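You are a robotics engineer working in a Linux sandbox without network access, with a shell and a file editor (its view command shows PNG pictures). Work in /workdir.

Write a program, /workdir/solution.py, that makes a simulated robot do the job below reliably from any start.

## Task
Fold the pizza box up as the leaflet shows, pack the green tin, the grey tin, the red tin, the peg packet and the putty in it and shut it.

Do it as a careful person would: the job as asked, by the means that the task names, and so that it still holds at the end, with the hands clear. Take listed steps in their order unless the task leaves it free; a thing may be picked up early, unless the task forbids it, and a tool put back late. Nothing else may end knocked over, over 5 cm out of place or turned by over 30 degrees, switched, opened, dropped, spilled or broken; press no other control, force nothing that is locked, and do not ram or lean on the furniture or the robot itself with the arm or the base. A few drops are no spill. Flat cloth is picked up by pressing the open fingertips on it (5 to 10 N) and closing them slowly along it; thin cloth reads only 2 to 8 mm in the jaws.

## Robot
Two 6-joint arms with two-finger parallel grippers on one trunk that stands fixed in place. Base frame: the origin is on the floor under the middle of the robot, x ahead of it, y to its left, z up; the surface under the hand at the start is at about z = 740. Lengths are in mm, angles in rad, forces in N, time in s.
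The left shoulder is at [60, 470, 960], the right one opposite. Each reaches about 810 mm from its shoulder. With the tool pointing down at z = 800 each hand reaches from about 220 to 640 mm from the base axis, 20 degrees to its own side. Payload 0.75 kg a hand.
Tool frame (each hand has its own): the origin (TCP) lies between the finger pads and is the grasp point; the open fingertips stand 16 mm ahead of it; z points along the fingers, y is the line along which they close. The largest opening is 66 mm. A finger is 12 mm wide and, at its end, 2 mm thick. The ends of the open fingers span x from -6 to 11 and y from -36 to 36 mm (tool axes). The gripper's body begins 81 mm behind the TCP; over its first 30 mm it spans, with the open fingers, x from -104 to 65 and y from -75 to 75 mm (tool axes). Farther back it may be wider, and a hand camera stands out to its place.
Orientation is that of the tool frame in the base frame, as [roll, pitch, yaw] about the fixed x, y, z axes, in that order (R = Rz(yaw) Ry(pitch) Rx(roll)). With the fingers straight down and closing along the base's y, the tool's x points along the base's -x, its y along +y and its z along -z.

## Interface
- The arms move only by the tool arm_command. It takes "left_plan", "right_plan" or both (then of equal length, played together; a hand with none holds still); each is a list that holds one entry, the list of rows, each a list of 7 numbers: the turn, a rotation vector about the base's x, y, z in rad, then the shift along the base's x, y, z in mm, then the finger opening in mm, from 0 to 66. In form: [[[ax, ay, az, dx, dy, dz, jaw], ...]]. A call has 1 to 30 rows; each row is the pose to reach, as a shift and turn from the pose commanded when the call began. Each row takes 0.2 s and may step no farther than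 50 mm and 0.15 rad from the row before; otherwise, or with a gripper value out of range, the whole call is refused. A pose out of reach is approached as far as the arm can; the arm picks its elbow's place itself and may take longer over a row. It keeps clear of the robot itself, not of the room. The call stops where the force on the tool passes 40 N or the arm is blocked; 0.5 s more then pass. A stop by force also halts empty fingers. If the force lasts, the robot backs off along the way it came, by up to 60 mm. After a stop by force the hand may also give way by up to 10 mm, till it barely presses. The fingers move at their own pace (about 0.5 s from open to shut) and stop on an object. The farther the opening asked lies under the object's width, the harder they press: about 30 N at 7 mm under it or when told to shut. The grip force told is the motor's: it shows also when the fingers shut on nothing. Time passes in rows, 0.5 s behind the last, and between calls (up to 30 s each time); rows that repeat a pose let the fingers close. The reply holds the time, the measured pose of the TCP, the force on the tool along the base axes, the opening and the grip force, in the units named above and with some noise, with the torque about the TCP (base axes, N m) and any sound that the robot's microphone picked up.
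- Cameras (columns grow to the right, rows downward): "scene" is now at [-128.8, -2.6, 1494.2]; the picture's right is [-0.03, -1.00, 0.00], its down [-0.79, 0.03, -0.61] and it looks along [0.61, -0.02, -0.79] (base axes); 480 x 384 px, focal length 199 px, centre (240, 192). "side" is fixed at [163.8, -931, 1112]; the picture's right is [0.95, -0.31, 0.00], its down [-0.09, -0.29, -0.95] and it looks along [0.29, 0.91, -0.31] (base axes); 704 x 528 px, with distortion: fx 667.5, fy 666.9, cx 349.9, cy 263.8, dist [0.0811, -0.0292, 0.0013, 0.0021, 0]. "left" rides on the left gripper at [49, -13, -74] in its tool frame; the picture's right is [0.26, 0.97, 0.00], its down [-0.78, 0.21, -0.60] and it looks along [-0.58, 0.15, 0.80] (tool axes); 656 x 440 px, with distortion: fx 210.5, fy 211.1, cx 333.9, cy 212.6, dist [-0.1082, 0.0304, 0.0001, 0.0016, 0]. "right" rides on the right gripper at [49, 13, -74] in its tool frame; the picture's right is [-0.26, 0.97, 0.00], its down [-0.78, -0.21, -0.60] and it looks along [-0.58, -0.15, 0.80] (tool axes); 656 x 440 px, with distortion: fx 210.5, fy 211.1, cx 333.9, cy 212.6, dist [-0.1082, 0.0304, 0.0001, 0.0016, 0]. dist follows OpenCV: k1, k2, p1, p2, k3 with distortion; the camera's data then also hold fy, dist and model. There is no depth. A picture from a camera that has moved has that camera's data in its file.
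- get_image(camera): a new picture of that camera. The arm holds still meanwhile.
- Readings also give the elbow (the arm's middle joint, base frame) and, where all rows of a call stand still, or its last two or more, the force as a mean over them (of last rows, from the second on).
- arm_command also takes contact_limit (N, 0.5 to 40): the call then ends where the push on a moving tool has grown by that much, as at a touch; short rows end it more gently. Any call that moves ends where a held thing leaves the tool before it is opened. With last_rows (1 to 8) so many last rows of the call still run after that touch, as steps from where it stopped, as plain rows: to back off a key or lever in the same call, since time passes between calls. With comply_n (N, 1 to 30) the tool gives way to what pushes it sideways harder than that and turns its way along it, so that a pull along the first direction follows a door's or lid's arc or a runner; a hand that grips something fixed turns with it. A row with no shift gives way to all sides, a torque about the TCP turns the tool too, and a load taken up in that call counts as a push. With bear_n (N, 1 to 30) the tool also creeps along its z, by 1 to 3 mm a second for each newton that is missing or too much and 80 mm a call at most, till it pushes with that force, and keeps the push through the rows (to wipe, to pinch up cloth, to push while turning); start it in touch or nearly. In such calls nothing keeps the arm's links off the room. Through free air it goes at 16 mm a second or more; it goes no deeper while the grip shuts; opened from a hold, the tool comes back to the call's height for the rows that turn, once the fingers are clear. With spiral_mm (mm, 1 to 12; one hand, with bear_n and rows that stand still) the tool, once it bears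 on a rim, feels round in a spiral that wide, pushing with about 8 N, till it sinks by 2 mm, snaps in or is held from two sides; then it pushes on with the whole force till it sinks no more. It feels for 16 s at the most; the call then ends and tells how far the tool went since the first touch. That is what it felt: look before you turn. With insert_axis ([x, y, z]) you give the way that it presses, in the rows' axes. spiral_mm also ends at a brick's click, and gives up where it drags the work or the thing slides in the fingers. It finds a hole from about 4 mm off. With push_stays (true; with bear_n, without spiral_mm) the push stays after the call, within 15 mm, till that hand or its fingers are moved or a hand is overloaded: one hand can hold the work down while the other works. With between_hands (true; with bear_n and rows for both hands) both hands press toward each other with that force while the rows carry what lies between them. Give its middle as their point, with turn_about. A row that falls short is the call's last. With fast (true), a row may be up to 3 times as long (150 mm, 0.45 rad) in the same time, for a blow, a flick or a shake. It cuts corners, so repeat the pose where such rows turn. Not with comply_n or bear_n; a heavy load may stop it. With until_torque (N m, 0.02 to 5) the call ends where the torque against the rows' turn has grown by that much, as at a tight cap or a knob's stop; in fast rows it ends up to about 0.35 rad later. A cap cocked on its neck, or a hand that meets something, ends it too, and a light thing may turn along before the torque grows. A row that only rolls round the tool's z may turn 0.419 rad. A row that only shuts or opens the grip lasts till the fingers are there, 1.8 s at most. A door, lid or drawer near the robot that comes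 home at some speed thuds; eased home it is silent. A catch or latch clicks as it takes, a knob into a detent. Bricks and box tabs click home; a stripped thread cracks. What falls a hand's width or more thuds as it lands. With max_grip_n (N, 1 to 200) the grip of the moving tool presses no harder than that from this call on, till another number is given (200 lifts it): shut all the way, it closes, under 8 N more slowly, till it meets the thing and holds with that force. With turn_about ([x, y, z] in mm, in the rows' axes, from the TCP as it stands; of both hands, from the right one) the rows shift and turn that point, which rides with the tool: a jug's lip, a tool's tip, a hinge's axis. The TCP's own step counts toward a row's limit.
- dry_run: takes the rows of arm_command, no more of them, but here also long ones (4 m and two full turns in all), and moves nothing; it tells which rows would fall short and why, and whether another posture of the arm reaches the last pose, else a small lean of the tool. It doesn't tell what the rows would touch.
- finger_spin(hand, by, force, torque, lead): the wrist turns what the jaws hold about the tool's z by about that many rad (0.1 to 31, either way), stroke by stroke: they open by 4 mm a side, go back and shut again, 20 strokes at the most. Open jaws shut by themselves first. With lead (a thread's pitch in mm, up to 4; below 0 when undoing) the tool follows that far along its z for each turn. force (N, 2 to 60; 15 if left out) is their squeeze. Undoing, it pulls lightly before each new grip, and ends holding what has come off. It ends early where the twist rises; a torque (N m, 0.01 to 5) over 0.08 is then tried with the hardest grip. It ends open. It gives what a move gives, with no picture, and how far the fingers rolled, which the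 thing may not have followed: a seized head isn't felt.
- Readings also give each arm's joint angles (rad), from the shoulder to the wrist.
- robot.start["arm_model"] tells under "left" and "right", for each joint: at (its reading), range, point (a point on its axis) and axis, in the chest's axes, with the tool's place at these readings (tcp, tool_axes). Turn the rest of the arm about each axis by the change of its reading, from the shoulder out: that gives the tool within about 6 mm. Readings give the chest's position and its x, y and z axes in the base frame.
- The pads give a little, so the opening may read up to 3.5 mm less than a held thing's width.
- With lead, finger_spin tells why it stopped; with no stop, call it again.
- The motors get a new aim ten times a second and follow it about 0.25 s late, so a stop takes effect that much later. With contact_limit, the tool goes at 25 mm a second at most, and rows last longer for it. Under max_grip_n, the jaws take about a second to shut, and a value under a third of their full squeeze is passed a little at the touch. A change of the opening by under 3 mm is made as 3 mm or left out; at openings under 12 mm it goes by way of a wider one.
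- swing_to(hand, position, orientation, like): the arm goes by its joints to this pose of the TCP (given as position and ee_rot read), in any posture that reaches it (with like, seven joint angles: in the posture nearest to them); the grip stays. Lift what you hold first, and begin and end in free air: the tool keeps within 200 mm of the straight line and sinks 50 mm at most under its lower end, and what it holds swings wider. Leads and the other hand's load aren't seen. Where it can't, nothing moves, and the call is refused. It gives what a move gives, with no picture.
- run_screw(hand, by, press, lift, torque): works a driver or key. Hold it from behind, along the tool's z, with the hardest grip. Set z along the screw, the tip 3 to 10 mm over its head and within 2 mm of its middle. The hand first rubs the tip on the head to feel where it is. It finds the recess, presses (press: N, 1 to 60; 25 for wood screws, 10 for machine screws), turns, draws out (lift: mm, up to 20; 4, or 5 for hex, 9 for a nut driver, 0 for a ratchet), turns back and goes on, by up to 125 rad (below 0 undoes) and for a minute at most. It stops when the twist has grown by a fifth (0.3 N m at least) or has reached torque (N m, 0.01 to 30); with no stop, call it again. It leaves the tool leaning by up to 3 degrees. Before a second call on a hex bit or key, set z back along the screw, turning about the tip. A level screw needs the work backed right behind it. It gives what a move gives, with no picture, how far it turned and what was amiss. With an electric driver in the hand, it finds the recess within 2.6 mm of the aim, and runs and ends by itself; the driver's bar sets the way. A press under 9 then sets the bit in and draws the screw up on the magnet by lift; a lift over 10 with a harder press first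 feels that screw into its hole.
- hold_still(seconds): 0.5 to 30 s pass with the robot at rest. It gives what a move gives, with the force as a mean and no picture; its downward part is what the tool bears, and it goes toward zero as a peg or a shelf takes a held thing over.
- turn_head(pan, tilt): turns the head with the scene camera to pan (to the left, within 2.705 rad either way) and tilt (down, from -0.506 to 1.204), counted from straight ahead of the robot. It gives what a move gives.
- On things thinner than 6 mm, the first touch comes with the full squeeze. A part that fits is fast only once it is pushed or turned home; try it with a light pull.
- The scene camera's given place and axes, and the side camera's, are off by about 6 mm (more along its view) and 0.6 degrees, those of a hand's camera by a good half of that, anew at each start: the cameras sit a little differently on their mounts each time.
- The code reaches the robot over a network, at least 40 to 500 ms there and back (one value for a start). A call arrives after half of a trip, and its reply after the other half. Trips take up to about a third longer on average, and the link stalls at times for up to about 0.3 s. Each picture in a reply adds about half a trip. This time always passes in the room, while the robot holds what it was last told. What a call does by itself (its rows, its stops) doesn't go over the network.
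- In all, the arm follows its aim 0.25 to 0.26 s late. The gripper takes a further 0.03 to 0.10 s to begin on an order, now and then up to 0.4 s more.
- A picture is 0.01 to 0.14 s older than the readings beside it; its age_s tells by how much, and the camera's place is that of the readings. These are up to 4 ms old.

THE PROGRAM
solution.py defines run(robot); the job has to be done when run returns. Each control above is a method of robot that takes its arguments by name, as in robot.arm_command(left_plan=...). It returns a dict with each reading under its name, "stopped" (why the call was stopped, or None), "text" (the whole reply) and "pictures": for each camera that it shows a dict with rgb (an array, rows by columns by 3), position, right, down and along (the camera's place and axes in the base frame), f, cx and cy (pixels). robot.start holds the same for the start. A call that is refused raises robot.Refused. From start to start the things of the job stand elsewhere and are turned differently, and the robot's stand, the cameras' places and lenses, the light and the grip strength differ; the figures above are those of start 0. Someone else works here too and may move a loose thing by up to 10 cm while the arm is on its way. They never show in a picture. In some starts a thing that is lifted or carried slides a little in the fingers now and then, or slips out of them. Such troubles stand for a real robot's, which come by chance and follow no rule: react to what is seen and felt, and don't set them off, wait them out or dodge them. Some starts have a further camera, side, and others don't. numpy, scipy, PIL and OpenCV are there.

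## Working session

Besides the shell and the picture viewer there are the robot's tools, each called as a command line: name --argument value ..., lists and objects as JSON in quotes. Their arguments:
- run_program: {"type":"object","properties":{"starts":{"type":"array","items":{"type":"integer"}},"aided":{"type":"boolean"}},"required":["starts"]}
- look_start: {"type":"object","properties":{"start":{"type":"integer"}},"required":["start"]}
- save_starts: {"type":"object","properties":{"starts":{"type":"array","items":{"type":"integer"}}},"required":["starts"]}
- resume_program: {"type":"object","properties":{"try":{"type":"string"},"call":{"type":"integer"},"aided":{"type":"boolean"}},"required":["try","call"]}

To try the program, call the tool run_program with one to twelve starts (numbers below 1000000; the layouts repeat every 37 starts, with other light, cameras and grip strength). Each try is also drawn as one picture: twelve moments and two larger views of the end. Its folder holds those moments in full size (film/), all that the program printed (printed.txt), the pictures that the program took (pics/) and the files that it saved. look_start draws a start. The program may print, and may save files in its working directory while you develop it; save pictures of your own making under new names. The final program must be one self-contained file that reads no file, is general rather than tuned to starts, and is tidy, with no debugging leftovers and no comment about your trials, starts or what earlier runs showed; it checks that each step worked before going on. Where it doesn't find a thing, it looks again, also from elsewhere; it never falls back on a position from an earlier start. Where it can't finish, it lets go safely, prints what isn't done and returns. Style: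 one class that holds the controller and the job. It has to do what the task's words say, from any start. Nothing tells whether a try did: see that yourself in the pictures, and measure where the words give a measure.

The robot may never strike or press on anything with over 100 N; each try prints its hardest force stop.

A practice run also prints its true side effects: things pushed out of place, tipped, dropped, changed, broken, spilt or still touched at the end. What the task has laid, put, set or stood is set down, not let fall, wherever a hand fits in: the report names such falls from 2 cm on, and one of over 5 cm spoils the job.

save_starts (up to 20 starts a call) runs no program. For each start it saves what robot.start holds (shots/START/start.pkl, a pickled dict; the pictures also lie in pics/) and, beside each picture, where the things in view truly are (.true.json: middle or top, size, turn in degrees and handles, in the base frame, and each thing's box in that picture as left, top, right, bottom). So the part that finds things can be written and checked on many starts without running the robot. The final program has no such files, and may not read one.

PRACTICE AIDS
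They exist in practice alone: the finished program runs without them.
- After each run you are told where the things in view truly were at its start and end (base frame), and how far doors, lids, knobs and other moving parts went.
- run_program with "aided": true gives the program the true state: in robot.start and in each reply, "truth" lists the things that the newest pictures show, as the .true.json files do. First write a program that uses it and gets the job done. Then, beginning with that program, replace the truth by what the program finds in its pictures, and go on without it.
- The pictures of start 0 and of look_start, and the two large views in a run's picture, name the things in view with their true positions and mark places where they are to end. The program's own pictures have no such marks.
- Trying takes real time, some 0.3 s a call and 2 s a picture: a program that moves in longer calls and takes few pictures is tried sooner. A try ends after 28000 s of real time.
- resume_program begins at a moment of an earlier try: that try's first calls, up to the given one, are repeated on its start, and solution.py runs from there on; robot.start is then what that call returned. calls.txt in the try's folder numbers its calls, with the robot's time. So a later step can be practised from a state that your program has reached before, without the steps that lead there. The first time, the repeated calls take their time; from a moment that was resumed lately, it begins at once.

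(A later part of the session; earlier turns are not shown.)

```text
truly, at the start (base frame, mm): pizza box middle [308.0, 9.0, 741.0], turned 180.0 degrees; green tin middle [674.0, 145.0, 752.0], turned -70.0 degrees; pizza box inside top [308.0, 7.0, 743.0], turned 180.0 degrees; grey tin middle [573.0, 90.0, 752.0], turned 92.0 degrees; red tin middle [562.0, -20.0, 752.0], turned -136.0 degrees; peg packet middle [550.0, -162.0, 749.0], turned 4.0 degrees; putty middle [532.0, -234.0, 750.0], turned -14.0 degrees; pizza box wall top middle [308.0, 162.0, 741.0], turned to -0.0 degrees (shut 90.0, open 0.0); pizza box front wall middle [308.0, 132.0, 741.0], turned to -0.0 degrees (shut 90.0, open 0.0); pizza box inner wall middle [308.0, 192.0, 741.0], turned to -0.0 degrees (shut 90.0, open 0.0); pizza box left lid wing middle [416.0, -236.0, 741.0], turned to 0.0 degrees (shut 90.0, open 0.0); pizza box left front ear middle [426.0, 132.0, 741.0], turned to -0.0 degrees (shut 90.0, open 0.0); pizza box right front ear middle [190.0, 132.0, 741.0], turned to -0.0 degrees (shut 90.0, open 0.0); pizza box lid middle [308.0, -232.0, 741.0], turned to 0.0 degrees (shut 90.0, open 0.0); pizza box left back ear middle [426.0, -113.0, 741.0], turned to 0.0 degrees (shut 90.0, open 0.0); pizza box lid flap middle [308.0, -346.0, 741.0], turned to 0.0 degrees (shut 90.0, open 0.0)
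truly, at the end (base frame, mm): pizza box middle [344.0, -7.0, 741.0], turned -179.0 degrees; green tin middle [396.0, 22.0, 755.0], turned -41.0 degrees; pizza box inside top [344.0, -8.0, 743.0], turned -179.0 degrees; grey tin middle [344.0, 34.0, 755.0], turned 152.0 degrees; red tin middle [286.0, 12.0, 755.0], turned -136.0 degrees; peg packet middle [380.0, -46.0, 752.0], turned 90.0 degrees; putty middle [309.0, -47.0, 753.0], turned 92.0 degrees; pizza box wall top middle [344.0, 87.0, 795.0], turned to 87.5 degrees (shut 90.0, open 0.0); pizza box left front ear middle [406.0, 87.0, 768.0], turned to 89.6 degrees (shut 90.0, open 0.0); pizza box front wall middle [343.0, 90.0, 768.0], turned to 89.5 degrees (shut 90.0, open 0.0); pizza box inner wall middle [344.0, 83.0, 769.0], turned to 91.7 degrees (shut 90.0, open 0.0); pizza box lid flap middle [344.0, 79.0, 770.0], turned to 86.6 degrees (shut 90.0, open 0.0); pizza box right front ear middle [281.0, 86.0, 768.0], turned to 89.6 degrees (shut 90.0, open 0.0); pizza box lid middle [344.0, -14.0, 793.0], turned to 93.2 degrees (shut 90.0, open 0.0); pizza box left lid wing middle [432.0, -10.0, 772.0], turned to 89.4 degrees (shut 90.0, open 0.0); pizza box left side middle [436.0, -6.0, 768.0], turned to 90.0 degrees (shut 90.0, open 0.0)
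truly, parts that move: pizza box wall top turns from 90 (shut) to 0 (open) degrees: -0 at the start, -0.1 to 97.2 on the way, 87.5 at the end; pizza box front wall turns from 90 (shut) to 0 (open) degrees: -0 at the start, -0 to 90.5 on the way, 89.5 at the end; pizza box inner wall turns from 90 (shut) to 0 (open) degrees: -0 at the start, -1 to 111.1 on the way, 91.7 at the end; pizza box left lid wing turns from 90 (shut) to 0 (open) degrees: 0 at the start, 0 to 152.6 on the way, 89.4 at the end; pizza box left front ear turns from 90 (shut) to 0 (open) degrees: -0 at the start, -27.3 to 149.8 on the way, 89.6 at the end; pizza box right front ear turns from 90 (shut) to 0 (open) degrees: -0 at the start, -24.7 to 150.1 on the way, 89.6 at the end; pizza box lid turns from 90 (shut) to 0 (open) degrees: 0 at the start, -3.3 to 93.2 on the way, 93.2 at the end; pizza box left back ear turns from 90 (shut) to 0 (open) degrees: 0 at the start, -27.2 to 150.6 on the way, 89.5 at the end
Trouble with the near side: the fingertip slid off the near side
The box is folded, packed and shut.

start 113: the program ran to its end; ended at 823 s after 330 calls; force stops 0; side effects: none; picture: runs/077_start113/film.png
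truly, at the start (base frame, mm): pizza box middle [361.0, -26.0, 741.0], turned -178.0 degrees; green tin middle [562.0, 15.0, 752.0], turned 104.0 degrees; pizza box inside top [361.0, -28.0, 743.0], turned -178.0 degrees; grey tin middle [579.0, 99.0, 752.0], turned 154.0 degrees; red tin middle [635.0, 72.0, 752.0], turned 96.0 degrees; peg packet middle [601.0, -87.0, 749.0], turned 168.0 degrees; putty middle [592.0, -184.0, 750.0], turned 64.0 degrees; pizza box back wall middle [366.0, -149.0, 741.0], turned to -0.0 degrees (shut 90.0, open 0.0); pizza box lid middle [371.0, -267.0, 741.0], turned to 0.0 degrees (shut 90.0, open 0.0); pizza box front wall middle [356.0, 97.0, 741.0], turned to -0.0 degrees (shut 90.0, open 0.0); pizza box wall top middle [355.0, 127.0, 741.0], turned to -0.0 degrees (shut 90.0, open 0.0); pizza box inner wall middle [354.0, 156.0, 741.0], turned to -0.0 degrees (shut 90.0, open 0.0); pizza box right front ear middle [238.0, 92.0, 741.0], turned to -0.0 degrees (shut 90.0, open 0.0); pizza box right lid wing middle [263.0, -275.0, 741.0], turned to 0.0 degrees (shut 90.0, open 0.0); pizza box left lid wing middle [479.0, -266.0, 741.0], turned to 0.0 degrees (shut 90.0, open 0.0); pizza box right back ear middle [248.0, -153.0, 741.0], turned to 0.0 degrees (shut 90.0, open 0.0)
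truly, at the end (base frame, mm): pizza box middle [342.0, -6.0, 741.0], turned -180.0 degrees; green tin middle [340.0, 36.0, 755.0], turned 165.0 degrees; pizza box inside top [342.0, -8.0, 743.0], turned -180.0 degrees; grey tin middle [397.0, 25.0, 755.0], turned -174.0 degrees; red tin middle [287.0, 11.0, 755.0], turned -62.0 degrees; peg packet middle [378.0, -43.0, 752.0], turned 119.0 degrees; putty middle [305.0, -49.0, 753.0], turned -149.0 degrees; pizza box wall top middle [342.0, 87.0, 795.0], turned to 88.7 degrees (shut 90.0, open 0.0); pizza box left front ear middle [404.0, 87.0, 768.0], turned to 89.6 degrees (shut 90.0, open 0.0); pizza box lid flap middle [342.0, 79.0, 772.0], turned to 87.1 degrees (shut 90.0, open 0.0); pizza box front wall middle [342.0, 91.0, 768.0], turned to 89.5 degrees (shut 90.0, open 0.0); pizza box inner wall middle [342.0, 83.0, 769.0], turned to 90.5 degrees (shut 90.0, open 0.0); pizza box right front ear middle [280.0, 87.0, 768.0], turned to 89.6 degrees (shut 90.0, open 0.0); pizza box lid middle [342.0, -13.0, 794.0], turned to 92.6 degrees (shut 90.0, open 0.0); pizza box left lid wing middle [430.0, -10.0, 773.0], turned to 88.8 degrees (shut 90.0, open 0.0); pizza box left side middle [434.0, -6.0, 768.0], turned to 89.6 degrees (shut 90.0, open 0.0)
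truly, parts that move: pizza box back wall turns from 90 (shut) to 0 (open) degrees: -0 at the start, -0.4 to 90.5 on the way, 87.6 at the end; pizza box lid turns from 90 (shut) to 0 (open) degrees: 0 at the start, -7.7 to 92.8 on the way, 92.6 at the end; pizza box front wall turns from 90 (shut) to 0 (open) degrees: -0 at the start, -0 to 90.6 on the way, 89.5 at the end; pizza box wall top turns from 90 (shut) to 0 (open) degrees: -0 at the start, -0 to 97 on the way, 88.7 at the end; pizza box inner wall turns from 90 (shut) to 0 (open) degrees: -0 at the start, -0 to 111 on the way, 90.5 at the end; pizza box right front ear turns from 90 (shut) to 0 (open) degrees: -0 at the start, -19.7 to 149.7 on the way, 89.6 at the end; pizza box right lid wing turns from 90 (shut) to 0 (open) degrees: 0 at the start, 0 to 147.9 on the way, 88.1 at the end; pizza box left lid wing turns from 90 (shut) to 0 (open) degrees: 0 at the start, -0.1 to 150.5 on the way, 88.8 at the end
The box is folded, packed and shut.

start 122: the program ran to its end; ended at 1071 s after 422 calls; force stops 0; side effects: none; picture: runs/077_start122/film.png
truly, at the start (base frame, mm): pizza box middle [328.0, 127.0, 741.0], turned 165.0 degrees; green tin middle [499.0, 35.0, 752.0], turned 11.0 degrees; pizza box inside top [327.0, 126.0, 743.0], turned 165.0 degrees; grey tin middle [699.0, 255.0, 752.0], turned -141.0 degrees; red tin middle [552.0, 81.0, 752.0], turned -176.0 degrees; peg packet middle [603.0, 234.0, 749.0], turned 98.0 degrees; putty middle [473.0, -82.0, 750.0], turned 82.0 degrees; pizza box inner wall middle [376.0, 303.0, 741.0], turned to -0.0 degrees (shut 90.0, open 0.0); pizza box wall top middle [368.0, 275.0, 741.0], turned to -0.0 degrees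 (shut 90.0, open 0.0); pizza box front wall middle [360.0, 246.0, 741.0], turned to -0.0 degrees (shut 90.0, open 0.0); small gun middle [395.0, 446.0, 747.0], turned -90.0 degrees; small gun middle [445.0, 446.0, 747.0], turned -90.0 degrees; small gun middle [345.0, 446.0, 747.0], turned -90.0 degrees; pizza box left front ear middle [474.0, 215.0, 741.0], turned to -0.0 degrees (shut 90.0, open 0.0); anchor locker middle [507.0, 420.0, 747.0], turned -90.0 degrees; pizza box left lid wing middle [368.0, -137.0, 741.0], turned to 0.0 degrees (shut 90.0, open 0.0)
truly, at the end (base frame, mm): pizza box middle [347.0, -6.0, 741.0], turned -179.0 degrees; green tin middle [345.0, 40.0, 755.0], turned 11.0 degrees; pizza box inside top [347.0, -8.0, 743.0], turned -179.0 degrees; grey tin middle [403.0, 24.0, 755.0], turned -110.0 degrees; red tin middle [288.0, 9.0, 755.0], turned 95.0 degrees; peg packet middle [383.0, -50.0, 752.0], turned 92.0 degrees; putty middle [310.0, -54.0, 753.0], turned -88.0 degrees; pizza box wall top middle [346.0, 87.0, 794.0], turned to 93.8 degrees (shut 90.0, open 0.0); pizza box left front ear middle [408.0, 88.0, 768.0], turned to 89.6 degrees (shut 90.0, open 0.0); pizza box lid flap middle [346.0, 79.0, 773.0], turned to 87.4 degrees (shut 90.0, open 0.0); pizza box front wall middle [346.0, 90.0, 768.0], turned to 89.5 degrees (shut 90.0, open 0.0); pizza box inner wall middle [346.0, 83.0, 768.0], turned to 85.4 degrees (shut 90.0, open 0.0); pizza box right front ear middle [283.0, 86.0, 768.0], turned to 89.6 degrees (shut 90.0, open 0.0); pizza box lid middle [347.0, -13.0, 795.0], turned to 92.3 degrees (shut 90.0, open 0.0); pizza box left lid wing middle [434.0, -9.0, 774.0], turned to 88.9 degrees (shut 90.0, open 0.0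); pizza box left side middle [438.0, -5.0, 768.0], turned to 89.8 degrees (shut 90.0, open 0.0)
truly, parts that move: pizza box inner wall turns from 90 (shut) to 0 (open) degrees: -0 at the start, -1.6 to 110.6 on the way, 85.4 at the end; pizza box wall top turns from 90 (shut) to 0 (open) degrees: -0 at the start, -0 to 96.7 on the way, 93.8 at the end; pizza box front wall turns from 90 (shut) to 0 (open) degrees: -0 at the start, -0 to 90.6 on the way, 89.5 at the end; pizza box left front ear turns from 90 (shut) to 0 (open) degrees: -0 at the start, -25.5 to 149.7 on the way, 89.6 at the end; pizza box left lid wing turns from 90 (shut) to 0 (open) degrees: 0 at the start, -0.1 to 151.7 on the way, 88.9 at the end; pizza box lid turns from 90 (shut) to 0 (open) degrees: 0 at the start, -3.4 to 92.3 on the way, 92.3 at the end; pizza box right front ear turns from 90 (shut) to 0 (open) degrees: -0 at the start, -22.4 to 149.6 on the way, 89.6 at the end; pizza box back wall turns from 90 (shut) to 0 (open) degrees: -0 at the start, -0.5 to 90.5 on the way, 87.6 at the end
Trouble with laying the blank out: the putty slipped from the fingers
Trouble with the near side: the fingertip slid off the near side
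Trouble with the front wall: the inner wall isn't between the fingers
The box is folded, packed and shut.
```

View /workdir/runs/077_start122/film.png

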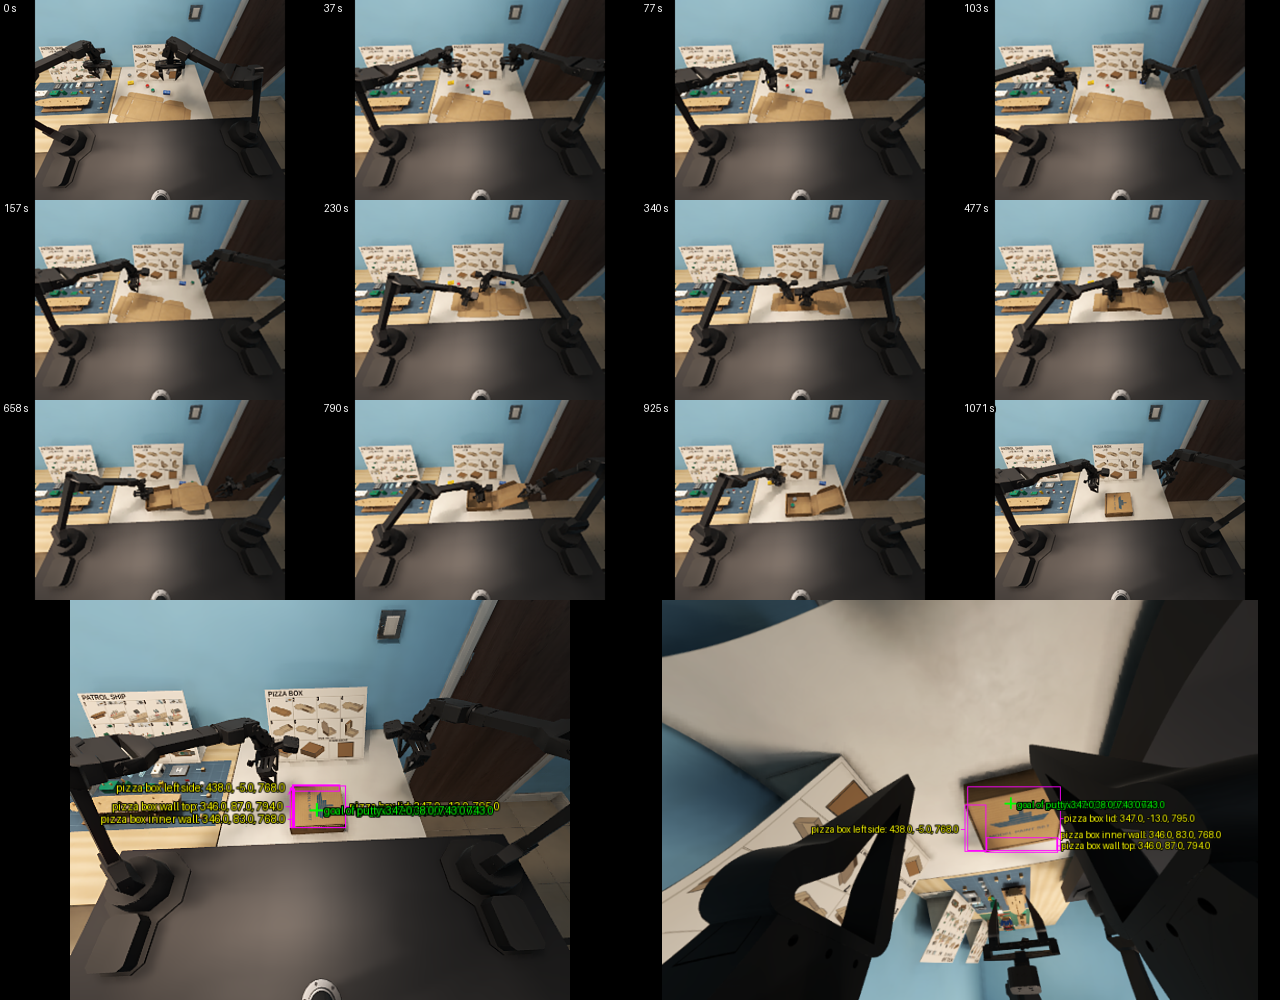

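```bash
cd /workdir; ls runs/077_start122 runs/077_start122/film; for d in runs/077_*; do echo $d $(grep -o -i "thud\|click\|crack" $d/calls.txt | sort | uniq -c | tr '\n' ' '); done; head -5 runs/077_start122/calls.txt | cut -c1-300
```

```text
runs/077_start122:
calls.txt
film
film.png
pics
printed.txt
solution.py

runs/077_start122/film:
00_0s.png
01_37s.png
02_77s.png
03_103s.png
04_157s.png
05_230s.png
06_340s.png
07_477s.png
08_658s.png
09_790s.png
10_925s.png
11_1071s.png
runs/077_start112
runs/077_start113
runs/077_start122
runs/077_start74
runs/077_start78
runs/077_start79
runs/077_start81
runs/077_start83
runs/077_start88
runs/077_start90
runs/077_start91
runs/077_start92
1 0.2 s get_image
2 0.5 s get_image
3 0.9 s get_image
4 1.2 s get_image
5 2.6 s swing_to
```

run_program --starts '[20,21,22,23,24,25,26,27,28,29,30,31]'

```text
start 20: the program ran to its end; ended at 953 s after 369 calls; force stops 0; side effects: none; picture: runs/078_start20/film.png
truly, at the start (base frame, mm): pizza box middle [295.0, 35.0, 741.0], turned 154.0 degrees; green tin middle [431.0, 299.0, 752.0], turned 91.0 degrees; pizza box inside top [294.0, 33.0, 743.0], turned 154.0 degrees; grey tin middle [553.0, 208.0, 752.0], turned 56.0 degrees; red tin middle [529.0, -210.0, 752.0], turned -73.0 degrees; peg packet middle [559.0, 44.0, 749.0], turned 63.0 degrees; putty middle [539.0, -118.0, 750.0], turned -99.0 degrees; pizza box inner wall middle [376.0, 198.0, 741.0], turned to -0.0 degrees (shut 90.0, open 0.0); pizza box wall top middle [363.0, 172.0, 741.0], turned to -0.0 degrees (shut 90.0, open 0.0); pizza box front wall middle [350.0, 145.0, 741.0], turned to -0.0 degrees (shut 90.0, open 0.0); pizza box left front ear middle [455.0, 92.0, 741.0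], turned to -0.0 degrees (shut 90.0, open 0.0); pizza box right front ear middle [244.0, 197.0, 741.0], turned to -0.0 degrees (shut 90.0, open 0.0); pizza box left back ear middle [346.0, -128.0, 741.0], turned to 0.0 degrees (shut 90.0, open 0.0); pizza box back wall middle [240.0, -76.0, 741.0], turned to -0.0 degrees (shut 90.0, open 0.0); small gun middle [395.0, 446.0, 747.0], turned -90.0 degrees; small gun middle [445.0, 446.0, 747.0], turned -90.0 degrees
truly, at the end (base frame, mm): pizza box middle [343.0, -10.0, 741.0], turned -179.0 degrees; green tin middle [342.0, 35.0, 755.0], turned 151.0 degrees; pizza box inside top [343.0, -12.0, 743.0], turned -179.0 degrees; grey tin middle [286.0, 8.0, 755.0], turned 56.0 degrees; red tin middle [399.0, 9.0, 755.0], turned -43.0 degrees; peg packet middle [381.0, -49.0, 752.0], turned 90.0 degrees; putty middle [311.0, -52.0, 753.0], turned 90.0 degrees; pizza box wall top middle [342.0, 83.0, 795.0], turned to 88.3 degrees (shut 90.0, open 0.0); pizza box left front ear middle [405.0, 84.0, 768.0], turned to 89.6 degrees (shut 90.0, open 0.0); pizza box front wall middle [342.0, 87.0, 768.0], turned to 89.5 degrees (shut 90.0, open 0.0); pizza box lid flap middle [342.0, 75.0, 771.0], turned to 87.1 degrees (shut 90.0, open 0.0); pizza box inner wall middle [342.0, 79.0, 769.0], turned to 90.9 degrees (shut 90.0, open 0.0); pizza box right front ear middle [280.0, 83.0, 768.0], turned to 89.6 degrees (shut 90.0, open 0.0); pizza box lid middle [343.0, -17.0, 794.0], turned to 92.7 degrees (shut 90.0, open 0.0); pizza box left lid wing middle [430.0, -13.0, 773.0], turned to 89.2 degrees (shut 90.0, open 0.0); pizza box left side middle [435.0, -9.0, 768.0], turned to 89.6 degrees (shut 90.0, open 0.0)
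truly, parts that move: pizza box inner wall turns from 90 (shut) to 0 (open) degrees: -0 at the start, -0 to 111.1 on the way, 90.9 at the end; pizza box wall top turns from 90 (shut) to 0 (open) degrees: -0 at the start, -0 to 96.8 on the way, 88.3 at the end; pizza box front wall turns from 90 (shut) to 0 (open) degrees: -0 at the start, -0 to 90.5 on the way, 89.5 at the end; pizza box left front ear turns from 90 (shut) to 0 (open) degrees: -0 at the start, -24.9 to 149.9 on the way, 89.6 at the end; pizza box right front ear turns from 90 (shut) to 0 (open) degrees: -0 at the start, -24.8 to 149.9 on the way, 89.6 at the end; pizza box left back ear turns from 90 (shut) to 0 (open) degrees: 0 at the start, -24.8 to 149.9 on the way, 89.5 at the end; pizza box back wall turns from 90 (shut) to 0 (open) degrees: -0 at the start, -1.3 to 90.5 on the way, 87.6 at the end; pizza box left lid wing turns from 90 (shut) to 0 (open) degrees: 0 at the start, 0 to 151.9 on the way, 89.2 at the end
The box is folded, packed and shut.

start 21: the program ran to its end; ended at 1137 s after 410 calls; force stops 0; side effects: none; picture: runs/078_start21/film.png
truly, at the start (base frame, mm): pizza box middle [297.0, -12.0, 741.0], turned 155.0 degrees; green tin middle [547.0, 21.0, 752.0], turned -94.0 degrees; pizza box inside top [297.0, -13.0, 743.0], turned 155.0 degrees; grey tin middle [473.0, 202.0, 752.0], turned 46.0 degrees; red tin middle [542.0, 115.0, 752.0], turned -64.0 degrees; peg packet middle [554.0, -109.0, 749.0], turned 75.0 degrees; putty middle [506.0, -202.0, 750.0], turned -62.0 degrees; pizza box left back ear middle [353.0, -172.0, 741.0], turned to 0.0 degrees (shut 90.0, open 0.0); pizza box left side middle [405.0, -61.0, 741.0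], turned to 0.0 degrees (shut 90.0, open 0.0); pizza box back wall middle [246.0, -124.0, 741.0], turned to -0.0 degrees (shut 90.0, open 0.0); pizza box left lid wing middle [293.0, -279.0, 741.0], turned to 0.0 degrees (shut 90.0, open 0.0); pizza box lid middle [196.0, -231.0, 741.0], turned to 0.0 degrees (shut 90.0, open 0.0); pizza box right front ear middle [241.0, 149.0, 741.0], turned to -0.0 degrees (shut 90.0, open 0.0); pizza box left front ear middle [456.0, 50.0, 741.0], turned to -0.0 degrees (shut 90.0, open 0.0); pizza box right side middle [190.0, 38.0, 741.0], turned to 0.0 degrees (shut 90.0, open 0.0); pizza box front wall middle [349.0, 100.0, 741.0], turned to -0.0 degrees (shut 90.0, open 0.0)
truly, at the end (base frame, mm): pizza box middle [344.0, -5.0, 741.0], turned -180.0 degrees; green tin middle [342.0, 39.0, 755.0], turned 56.0 degrees; pizza box inside top [344.0, -7.0, 743.0], turned -180.0 degrees; grey tin middle [395.0, 12.0, 755.0], turned 45.0 degrees; red tin middle [288.0, 14.0, 755.0], turned 25.0 degrees; peg packet middle [379.0, -45.0, 752.0], turned 91.0 degrees; putty middle [308.0, -48.0, 753.0], turned 90.0 degrees; pizza box wall top middle [344.0, 89.0, 795.0], turned to 88.2 degrees (shut 90.0, open 0.0); pizza box left front ear middle [406.0, 89.0, 768.0], turned to 89.6 degrees (shut 90.0, open 0.0); pizza box lid flap middle [344.0, 80.0, 773.0], turned to 87.4 degrees (shut 90.0, open 0.0); pizza box front wall middle [344.0, 92.0, 768.0], turned to 89.5 degrees (shut 90.0, open 0.0); pizza box inner wall middle [344.0, 85.0, 769.0], turned to 91.0 degrees (shut 90.0, open 0.0); pizza box right front ear middle [281.0, 88.0, 768.0], turned to 89.6 degrees (shut 90.0, open 0.0); pizza box lid middle [344.0, -12.0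, 795.0], turned to 92.3 degrees (shut 90.0, open 0.0); pizza box left lid wing middle [432.0, -8.0, 774.0], turned to 88.5 degrees (shut 90.0, open 0.0); pizza box left side middle [436.0, -5.0, 768.0], turned to 89.9 degrees (shut 90.0, open 0.0)
truly, parts that move: pizza box left back ear turns from 90 (shut) to 0 (open) degrees: 0 at the start, -25.1 to 150.2 on the way, 89.5 at the end; pizza box left side turns from 90 (shut) to 0 (open) degrees: 0 at the start, 0 to 145.3 on the way, 89.9 at the end; pizza box back wall turns from 90 (shut) to 0 (open) degrees: -0 at the start, -0.7 to 90.5 on the way, 87.6 at the end; pizza box left lid wing turns from 90 (shut) to 0 (open) degrees: 0 at the start, -0.3 to 152.2 on the way, 88.5 at the end; pizza box lid turns from 90 (shut) to 0 (open) degrees: 0 at the start, -3.4 to 92.5 on the way, 92.3 at the end; pizza box right front ear turns from 90 (shut) to 0 (open) degrees: -0 at the start, -27.9 to 149.9 on the way, 89.6 at the end; pizza box left front ear turns from 90 (shut) to 0 (open) degrees: -0 at the start, -25.2 to 149.7 on the way, 89.6 at the end; pizza box right side turns from 90 (shut) to 0 (open) degrees: 0 at the start, 0 to 146.4 on the way, 89.4 at the end
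Trouble with the front wall: the inner wall isn't between the fingers
The box is folded, packed and shut.

start 22: the program ran to its end; ended at 1029 s after 420 calls; force stops 0; side effects: none; picture: runs/078_start22/film.png
truly, at the start (base frame, mm): pizza box middle [335.0, -100.0, 741.0], turned -173.0 degrees; green tin middle [518.0, 144.0, 752.0], turned -119.0 degrees; pizza box inside top [335.0, -102.0, 743.0], turned -173.0 degrees; grey tin middle [559.0, 205.0, 752.0], turned -130.0 degrees; red tin middle [516.0, 22.0, 752.0], turned 59.0 degrees; peg packet middle [542.0, -56.0, 749.0], turned -138.0 degrees; putty middle [540.0, -193.0, 750.0], turned -112.0 degrees; pizza box back wall middle [350.0, -223.0, 741.0], turned to -0.0 degrees (shut 90.0, open 0.0); pizza box right side middle [218.0, -114.0, 741.0], turned to 0.0 degrees (shut 90.0, open 0.0); pizza box right back ear middle [232.0, -236.0, 741.0], turned to 0.0 degrees (shut 90.0, open 0.0); pizza box left side middle [452.0, -86.0, 741.0], turned to 0.0 degrees (shut 90.0, open 0.0); pizza box inner wall middle [314.0, 81.0, 741.0], turned to -0.0 degrees (shut 90.0, open 0.0); pizza box left back ear middle [467.0, -208.0, 741.0], turned to 0.0 degrees (shut 90.0, open 0.0); pizza box front wall middle [321.0, 22.0, 741.0], turned to -0.0 degrees (shut 90.0, open 0.0); pizza box wall top middle [317.0, 52.0, 741.0], turned to -0.0 degrees (shut 90.0, open 0.0); pizza box right front ear middle [204.0, 8.0, 741.0], turned to -0.0 degrees (shut 90.0, open 0.0)
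truly, at the end (base frame, mm): pizza box middle [345.0, -10.0, 741.0], turned -179.0 degrees; green tin middle [344.0, 34.0, 755.0], turned -89.0 degrees; pizza box inside top [345.0, -12.0, 743.0], turned -179.0 degrees; grey tin middle [290.0, 8.0, 755.0], turned -130.0 degrees; red tin middle [397.0, 19.0, 755.0], turned 88.0 degrees; peg packet middle [381.0, -51.0, 752.0], turned -89.0 degrees; putty middle [309.0, -52.0, 753.0], turned 90.0 degrees; pizza box wall top middle [344.0, 84.0, 795.0], turned to 88.1 degrees (shut 90.0, open 0.0); pizza box left front ear middle [406.0, 84.0, 768.0], turned to 89.6 degrees (shut 90.0, open 0.0); pizza box front wall middle [344.0, 87.0, 768.0], turned to 89.5 degrees (shut 90.0, open 0.0); pizza box lid flap middle [344.0, 75.0, 771.0], turned to 86.8 degrees (shut 90.0, open 0.0); pizza box inner wall middle [344.0, 80.0, 769.0], turned to 91.1 degrees (shut 90.0, open 0.0); pizza box lid middle [345.0, -17.0, 794.0], turned to 93.0 degrees (shut 90.0, open 0.0); pizza box left lid wing middle [432.0, -13.0, 773.0], turned to 88.9 degrees (shut 90.0, open 0.0); pizza box left side middle [437.0, -9.0, 768.0], turned to 89.8 degrees (shut 90.0, open 0.0); pizza box right lid wing middle [258.0, -15.0, 773.0], turned to 88.8 degrees (shut 90.0, open 0.0)
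truly, parts that move: pizza box back wall turns from 90 (shut) to 0 (open) degrees: -0 at the start, -0.6 to 90.5 on the way, 87.6 at the end; pizza box right side turns from 90 (shut) to 0 (open) degrees: 0 at the start, 0 to 145 on the way, 89.6 at the end; pizza box right back ear turns from 90 (shut) to 0 (open) degrees: 0 at the start, -24.3 to 149.5 on the way, 89.5 at the end; pizza box left side turns from 90 (shut) to 0 (open) degrees: 0 at the start, 0 to 145.1 on the way, 89.8 at the end; pizza box inner wall turns from 90 (shut) to 0 (open) degrees: -0 at the start, -0 to 111.1 on the way, 91.1 at the end; pizza box left back ear turns from 90 (shut) to 0 (open) degrees: 0 at the start, -24.4 to 151 on the way, 89.5 at the end; pizza box front wall turns from 90 (shut) to 0 (open) degrees: -0 at the start, -0 to 90.6 on the way, 89.5 at the end; pizza box wall top turns from 90 (shut) to 0 (open) degrees: -0 at the start, -0.1 to 97.2 on the way, 88.1 at the end
Trouble with the near side: the fingertip slid off the near side
Trouble with the near side: the fingertip slid off the near side
The box is folded, packed and shut.

start 23: the program ran to its end; ended at 1006 s after 386 calls; force stops 0; side effects: none; picture: runs/078_start23/film.png
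truly, at the start (base frame, mm): pizza box middle [318.0, 109.0, 741.0], turned 171.0 degrees; green tin middle [565.0, 303.0, 752.0], turned 126.0 degrees; pizza box inside top [318.0, 108.0, 743.0], turned 171.0 degrees; grey tin middle [547.0, 117.0, 752.0], turned 107.0 degrees; red tin middle [512.0, 8.0, 752.0], turned 60.0 degrees; peg packet middle [556.0, -74.0, 749.0], turned -159.0 degrees; putty middle [483.0, -237.0, 750.0], turned 157.0 degrees; pizza box left lid wing middle [386.0, -150.0, 741.0], turned to 0.0 degrees (shut 90.0, open 0.0); pizza box left back ear middle [415.0, -30.0, 741.0], turned to 0.0 degrees (shut 90.0, open 0.0); pizza box lid middle [280.0, -129.0, 741.0], turned to 0.0 degrees (shut 90.0, open 0.0); pizza box back wall middle [299.0, -12.0, 741.0], turned to -0.0 degrees (shut 90.0, open 0.0); pizza box lid flap middle [261.0, -241.0, 741.0], turned to 0.0 degrees (shut 90.0, open 0.0); pizza box right lid wing middle [173.0, -115.0, 741.0], turned to 0.0 degrees (shut 90.0, open 0.0); pizza box left side middle [435.0, 90.0, 741.0], turned to 0.0 degrees (shut 90.0, open 0.0); pizza box front wall middle [338.0, 231.0, 741.0], turned to -0.0 degrees (shut 90.0, open 0.0); pizza box right back ear middle [182.0, 8.0, 741.0], turned to 0.0 degrees (shut 90.0, open 0.0)
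truly, at the end (base frame, mm): pizza box middle [341.0, -4.0, 741.0], turned 179.0 degrees; green tin middle [325.0, 42.0, 755.0], turned -136.0 degrees; pizza box inside top [341.0, -6.0, 743.0], turned 179.0 degrees; grey tin middle [395.0, 21.0, 755.0], turned 136.0 degrees; red tin middle [288.0, 9.0, 755.0], turned 86.0 degrees; peg packet middle [376.0, -45.0, 752.0], turned -90.0 degrees; putty middle [305.0, -57.0, 753.0], turned 0.0 degrees; pizza box wall top middle [342.0, 89.0, 794.0], turned to 90.5 degrees (shut 90.0, open 0.0); pizza box left front ear middle [404.0, 89.0, 768.0], turned to 89.6 degrees (shut 90.0, open 0.0); pizza box front wall middle [342.0, 93.0, 768.0], turned to 89.5 degrees (shut 90.0, open 0.0); pizza box inner wall middle [342.0, 86.0, 768.0], turned to 88.7 degrees (shut 90.0, open 0.0); pizza box lid flap middle [342.0, 81.0, 768.0], turned to 86.2 degrees (shut 90.0, open 0.0); pizza box lid middle [341.0, -11.0, 792.0], turned to 93.5 degrees (shut 90.0, open 0.0); pizza box left lid wing middle [428.0, -9.0, 772.0], turned to 89.1 degrees (shut 90.0, open 0.0); pizza box left side middle [433.0, -5.0, 768.0], turned to 89.6 degrees (shut 90.0, open 0.0); pizza box right side middle [249.0, -3.0, 768.0], turned to 89.6 degrees (shut 90.0, open 0.0)
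truly, parts that move: pizza box left lid wing turns from 90 (shut) to 0 (open) degrees: 0 at the start, 0 to 152.8 on the way, 89.1 at the end; pizza box left back ear turns from 90 (shut) to 0 (open) degrees: 0 at the start, -24.4 to 149.8 on the way, 89.5 at the end; pizza box lid turns from 90 (shut) to 0 (open) degrees: 0 at the start, -7.7 to 94.3 on the way, 93.5 at the end; pizza box back wall turns from 90 (shut) to 0 (open) degrees: -0 at the start, -0.5 to 90.5 on the way, 87.7 at the end; pizza box lid flap turns from 90 (shut) to 0 (open) degrees: 0 at the start, -20.4 to 124.6 on the way, 86.2 at the end; pizza box right lid wing turns from 90 (shut) to 0 (open) degrees: 0 at the start, 0 to 149.5 on the way, 89.1 at the end; pizza box left side turns from 90 (shut) to 0 (open) degrees: 0 at the start, 0 to 145.1 on the way, 89.6 at the end; pizza box front wall turns from 90 (shut) to 0 (open) degrees: -0 at the start, -0 to 90.5 on the way, 89.5 at the end
The box is folded, packed and shut.

start 24: the program ran to its end; ended at 926 s after 353 calls; force stops 0; side effects: none; picture: runs/078_start24/film.png
truly, at the start (base frame, mm): pizza box middle [372.0, -203.0, 741.0], turned 152.0 degrees; green tin middle [615.0, -152.0, 752.0], turned -13.0 degrees; pizza box inside top [371.0, -205.0, 743.0], turned 152.0 degrees; grey tin middle [564.0, 63.0, 752.0], turned -78.0 degrees; red tin middle [594.0, -35.0, 752.0], turned -18.0 degrees; peg packet middle [589.0, 143.0, 749.0], turned 88.0 degrees; putty middle [602.0, -327.0, 750.0], turned -153.0 degrees; pizza box left side middle [476.0, -259.0, 741.0], turned to 0.0 degrees (shut 90.0, open 0.0); pizza box left back ear middle [417.0, -367.0, 741.0], turned to 0.0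 degrees (shut 90.0, open 0.0); model hull middle [435.0, 580.0, 776.0], turned -90.0 degrees; pizza box back wall middle [313.0, -312.0, 741.0], turned to -0.0 degrees (shut 90.0, open 0.0); pizza box left front ear middle [534.0, -152.0, 741.0], turned to -0.0 degrees (shut 90.0, open 0.0); pizza box front wall middle [430.0, -95.0, 741.0], turned to -0.0 degrees (shut 90.0, open 0.0); pizza box left lid wing middle [350.0, -470.0, 741.0], turned to 0.0 degrees (shut 90.0, open 0.0); mast tower middle [557.0, 630.0, 771.0], turned -90.0 degrees; pizza box wall top middle [444.0, -69.0, 741.0], turned to -0.0 degrees (shut 90.0, open 0.0)
truly, at the end (base frame, mm): pizza box middle [344.0, -10.0, 741.0], turned -179.0 degrees; green tin middle [341.0, 32.0, 755.0], turned 48.0 degrees; pizza box inside top [344.0, -12.0, 743.0], turned -179.0 degrees; grey tin middle [287.0, 8.0, 755.0], turned -78.0 degrees; red tin middle [398.0, 11.0, 755.0], turned -47.0 degrees; peg packet middle [309.0, -51.0, 752.0], turned -30.0 degrees; putty middle [382.0, -50.0, 753.0], turned -179.0 degrees; pizza box wall top middle [343.0, 84.0, 795.0], turned to 87.6 degrees (shut 90.0, open 0.0); pizza box left front ear middle [406.0, 84.0, 768.0], turned to 89.6 degrees (shut 90.0, open 0.0); pizza box front wall middle [343.0, 87.0, 768.0], turned to 89.5 degrees (shut 90.0, open 0.0); pizza box inner wall middle [343.0, 80.0, 769.0], turned to 91.6 degrees (shut 90.0, open 0.0); pizza box lid flap middle [343.0, 76.0, 766.0], turned to 87.3 degrees (shut 90.0, open 0.0); pizza box right front ear middle [281.0, 83.0, 768.0], turned to 89.6 degrees (shut 90.0, open 0.0); pizza box lid middle [344.0, -16.0, 791.0], turned to 92.8 degrees (shut 90.0, open 0.0); pizza box left lid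 wing middle [431.0, -12.0, 770.0], turned to 90.2 degrees (shut 90.0, open 0.0); pizza box left side middle [436.0, -9.0, 768.0], turned to 89.6 degrees (shut 90.0, open 0.0)
truly, parts that move: pizza box left side turns from 90 (shut) to 0 (open) degrees: 0 at the start, 0 to 145.1 on the way, 89.6 at the end; pizza box left back ear turns from 90 (shut) to 0 (open) degrees: 0 at the start, -24.6 to 148.5 on the way, 89.6 at the end; pizza box back wall turns from 90 (shut) to 0 (open) degrees: -0 at the start, -0.4 to 90.5 on the way, 89.1 at the end; pizza box left front ear turns from 90 (shut) to 0 (open) degrees: -0 at the start, -24.6 to 150.5 on the way, 89.6 at the end; pizza box front wall turns from 90 (shut) to 0 (open) degrees: -0 at the start, -0 to 90.5 on the way, 89.5 at the end; pizza box left lid wing turns from 90 (shut) to 0 (open) degrees: 0 at the start, 0 to 152.9 on the way, 90.2 at the end; pizza box wall top turns from 90 (shut) to 0 (open) degrees: -0 at the start, -0 to 96.9 on the way, 87.6 at the end; pizza box lid turns from 90 (shut) to 0 (open) degrees: 0 at the start, -5 to 92.8 on the way, 92.8 at the end
The box is folded, packed and shut.

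start 25: the program ran to its end; ended at 1015 s after 412 calls; force stops 0; side effects: none; picture: runs/078_start25/film.png
truly, at the start (base frame, mm): pizza box middle [304.0, -4.0, 741.0], turned -164.0 degrees; green tin middle [485.0, 65.0, 752.0], turned 111.0 degrees; pizza box inside top [305.0, -6.0, 743.0], turned -164.0 degrees; grey tin middle [440.0, 197.0, 752.0], turned 180.0 degrees; red tin middle [525.0, -50.0, 752.0], turned 20.0 degrees; peg packet middle [540.0, -137.0, 749.0], turned 49.0 degrees; putty middle [549.0, -236.0, 750.0], turned 41.0 degrees; pizza box left front ear middle [384.0, 146.0, 741.0], turned to -0.0 degrees (shut 90.0, open 0.0); pizza box wall top middle [262.0, 143.0, 741.0], turned to -0.0 degrees (shut 90.0, open 0.0); pizza box inner wall middle [254.0, 171.0, 741.0], turned to -0.0 degrees (shut 90.0, open 0.0); pizza box front wall middle [270.0, 114.0, 741.0], turned to -0.0 degrees (shut 90.0, open 0.0); small gun middle [395.0, 346.0, 747.0], turned -90.0 degrees; small gun middle [345.0, 346.0, 747.0], turned -90.0 degrees; small gun middle [445.0, 346.0, 747.0], turned -90.0 degrees; pizza box left side middle [418.0, 29.0, 741.0], turned to 0.0 degrees (shut 90.0, open 0.0); anchor locker middle [507.0, 320.0, 747.0], turned -90.0 degrees
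truly, at the end (base frame, mm): pizza box middle [345.0, -8.0, 741.0], turned -180.0 degrees; green tin middle [346.0, 38.0, 755.0], turned -131.0 degrees; pizza box inside top [345.0, -9.0, 743.0], turned -180.0 degrees; grey tin middle [290.0, 11.0, 755.0], turned 117.0 degrees; red tin middle [400.0, 12.0, 755.0], turned -9.0 degrees; peg packet middle [381.0, -47.0, 752.0], turned 90.0 degrees; putty middle [310.0, -49.0, 753.0], turned -89.0 degrees; pizza box wall top middle [344.0, 86.0, 795.0], turned to 88.2 degrees (shut 90.0, open 0.0); pizza box left front ear middle [407.0, 86.0, 768.0], turned to 89.6 degrees (shut 90.0, open 0.0); pizza box front wall middle [344.0, 89.0, 768.0], turned to 89.5 degrees (shut 90.0, open 0.0); pizza box lid flap middle [344.0, 78.0, 771.0], turned to 86.9 degrees (shut 90.0, open 0.0); pizza box inner wall middle [344.0, 82.0, 769.0], turned to 91.1 degrees (shut 90.0, open 0.0); pizza box lid middle [345.0, -15.0, 794.0], turned to 92.9 degrees (shut 90.0, open 0.0); pizza box left lid wing middle [432.0, -11.0, 773.0], turned to 88.9 degrees (shut 90.0, open 0.0); pizza box left side middle [437.0, -7.0, 768.0], turned to 89.6 degrees (shut 90.0, open 0.0); pizza box right lid wing middle [258.0, -12.0, 773.0], turned to 89.6 degrees (shut 90.0, open 0.0)
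truly, parts that move: pizza box left front ear turns from 90 (shut) to 0 (open) degrees: -0 at the start, -25 to 150.2 on the way, 89.6 at the end; pizza box wall top turns from 90 (shut) to 0 (open) degrees: -0 at the start, -0 to 97.3 on the way, 88.2 at the end; pizza box inner wall turns from 90 (shut) to 0 (open) degrees: -0 at the start, -0 to 110.3 on the way, 91.1 at the end; pizza box front wall turns from 90 (shut) to 0 (open) degrees: -0 at the start, -0 to 90.5 on the way, 89.5 at the end; pizza box left side turns from 90 (shut) to 0 (open) degrees: 0 at the start, 0 to 145.3 on the way, 89.6 at the end; pizza box lid turns from 90 (shut) to 0 (open) degrees: 0 at the start, -5.8 to 92.9 on the way, 92.9 at the end; pizza box right lid wing turns from 90 (shut) to 0 (open) degrees: 0 at the start, 0 to 151.2 on the way, 89.6 at the end; pizza box lid flap turns from 90 (shut) to 0 (open) degrees: 0 at the start, -21.7 to 121.9 on the way, 86.9 at the end
Trouble with the far wing: the far wing stands at only 87 degrees
The box is folded, packed and shut.

start 26: the program ran to its end; ended at 954 s after 364 calls; force stops 0; side effects: none; picture: runs/078_start26/film.png
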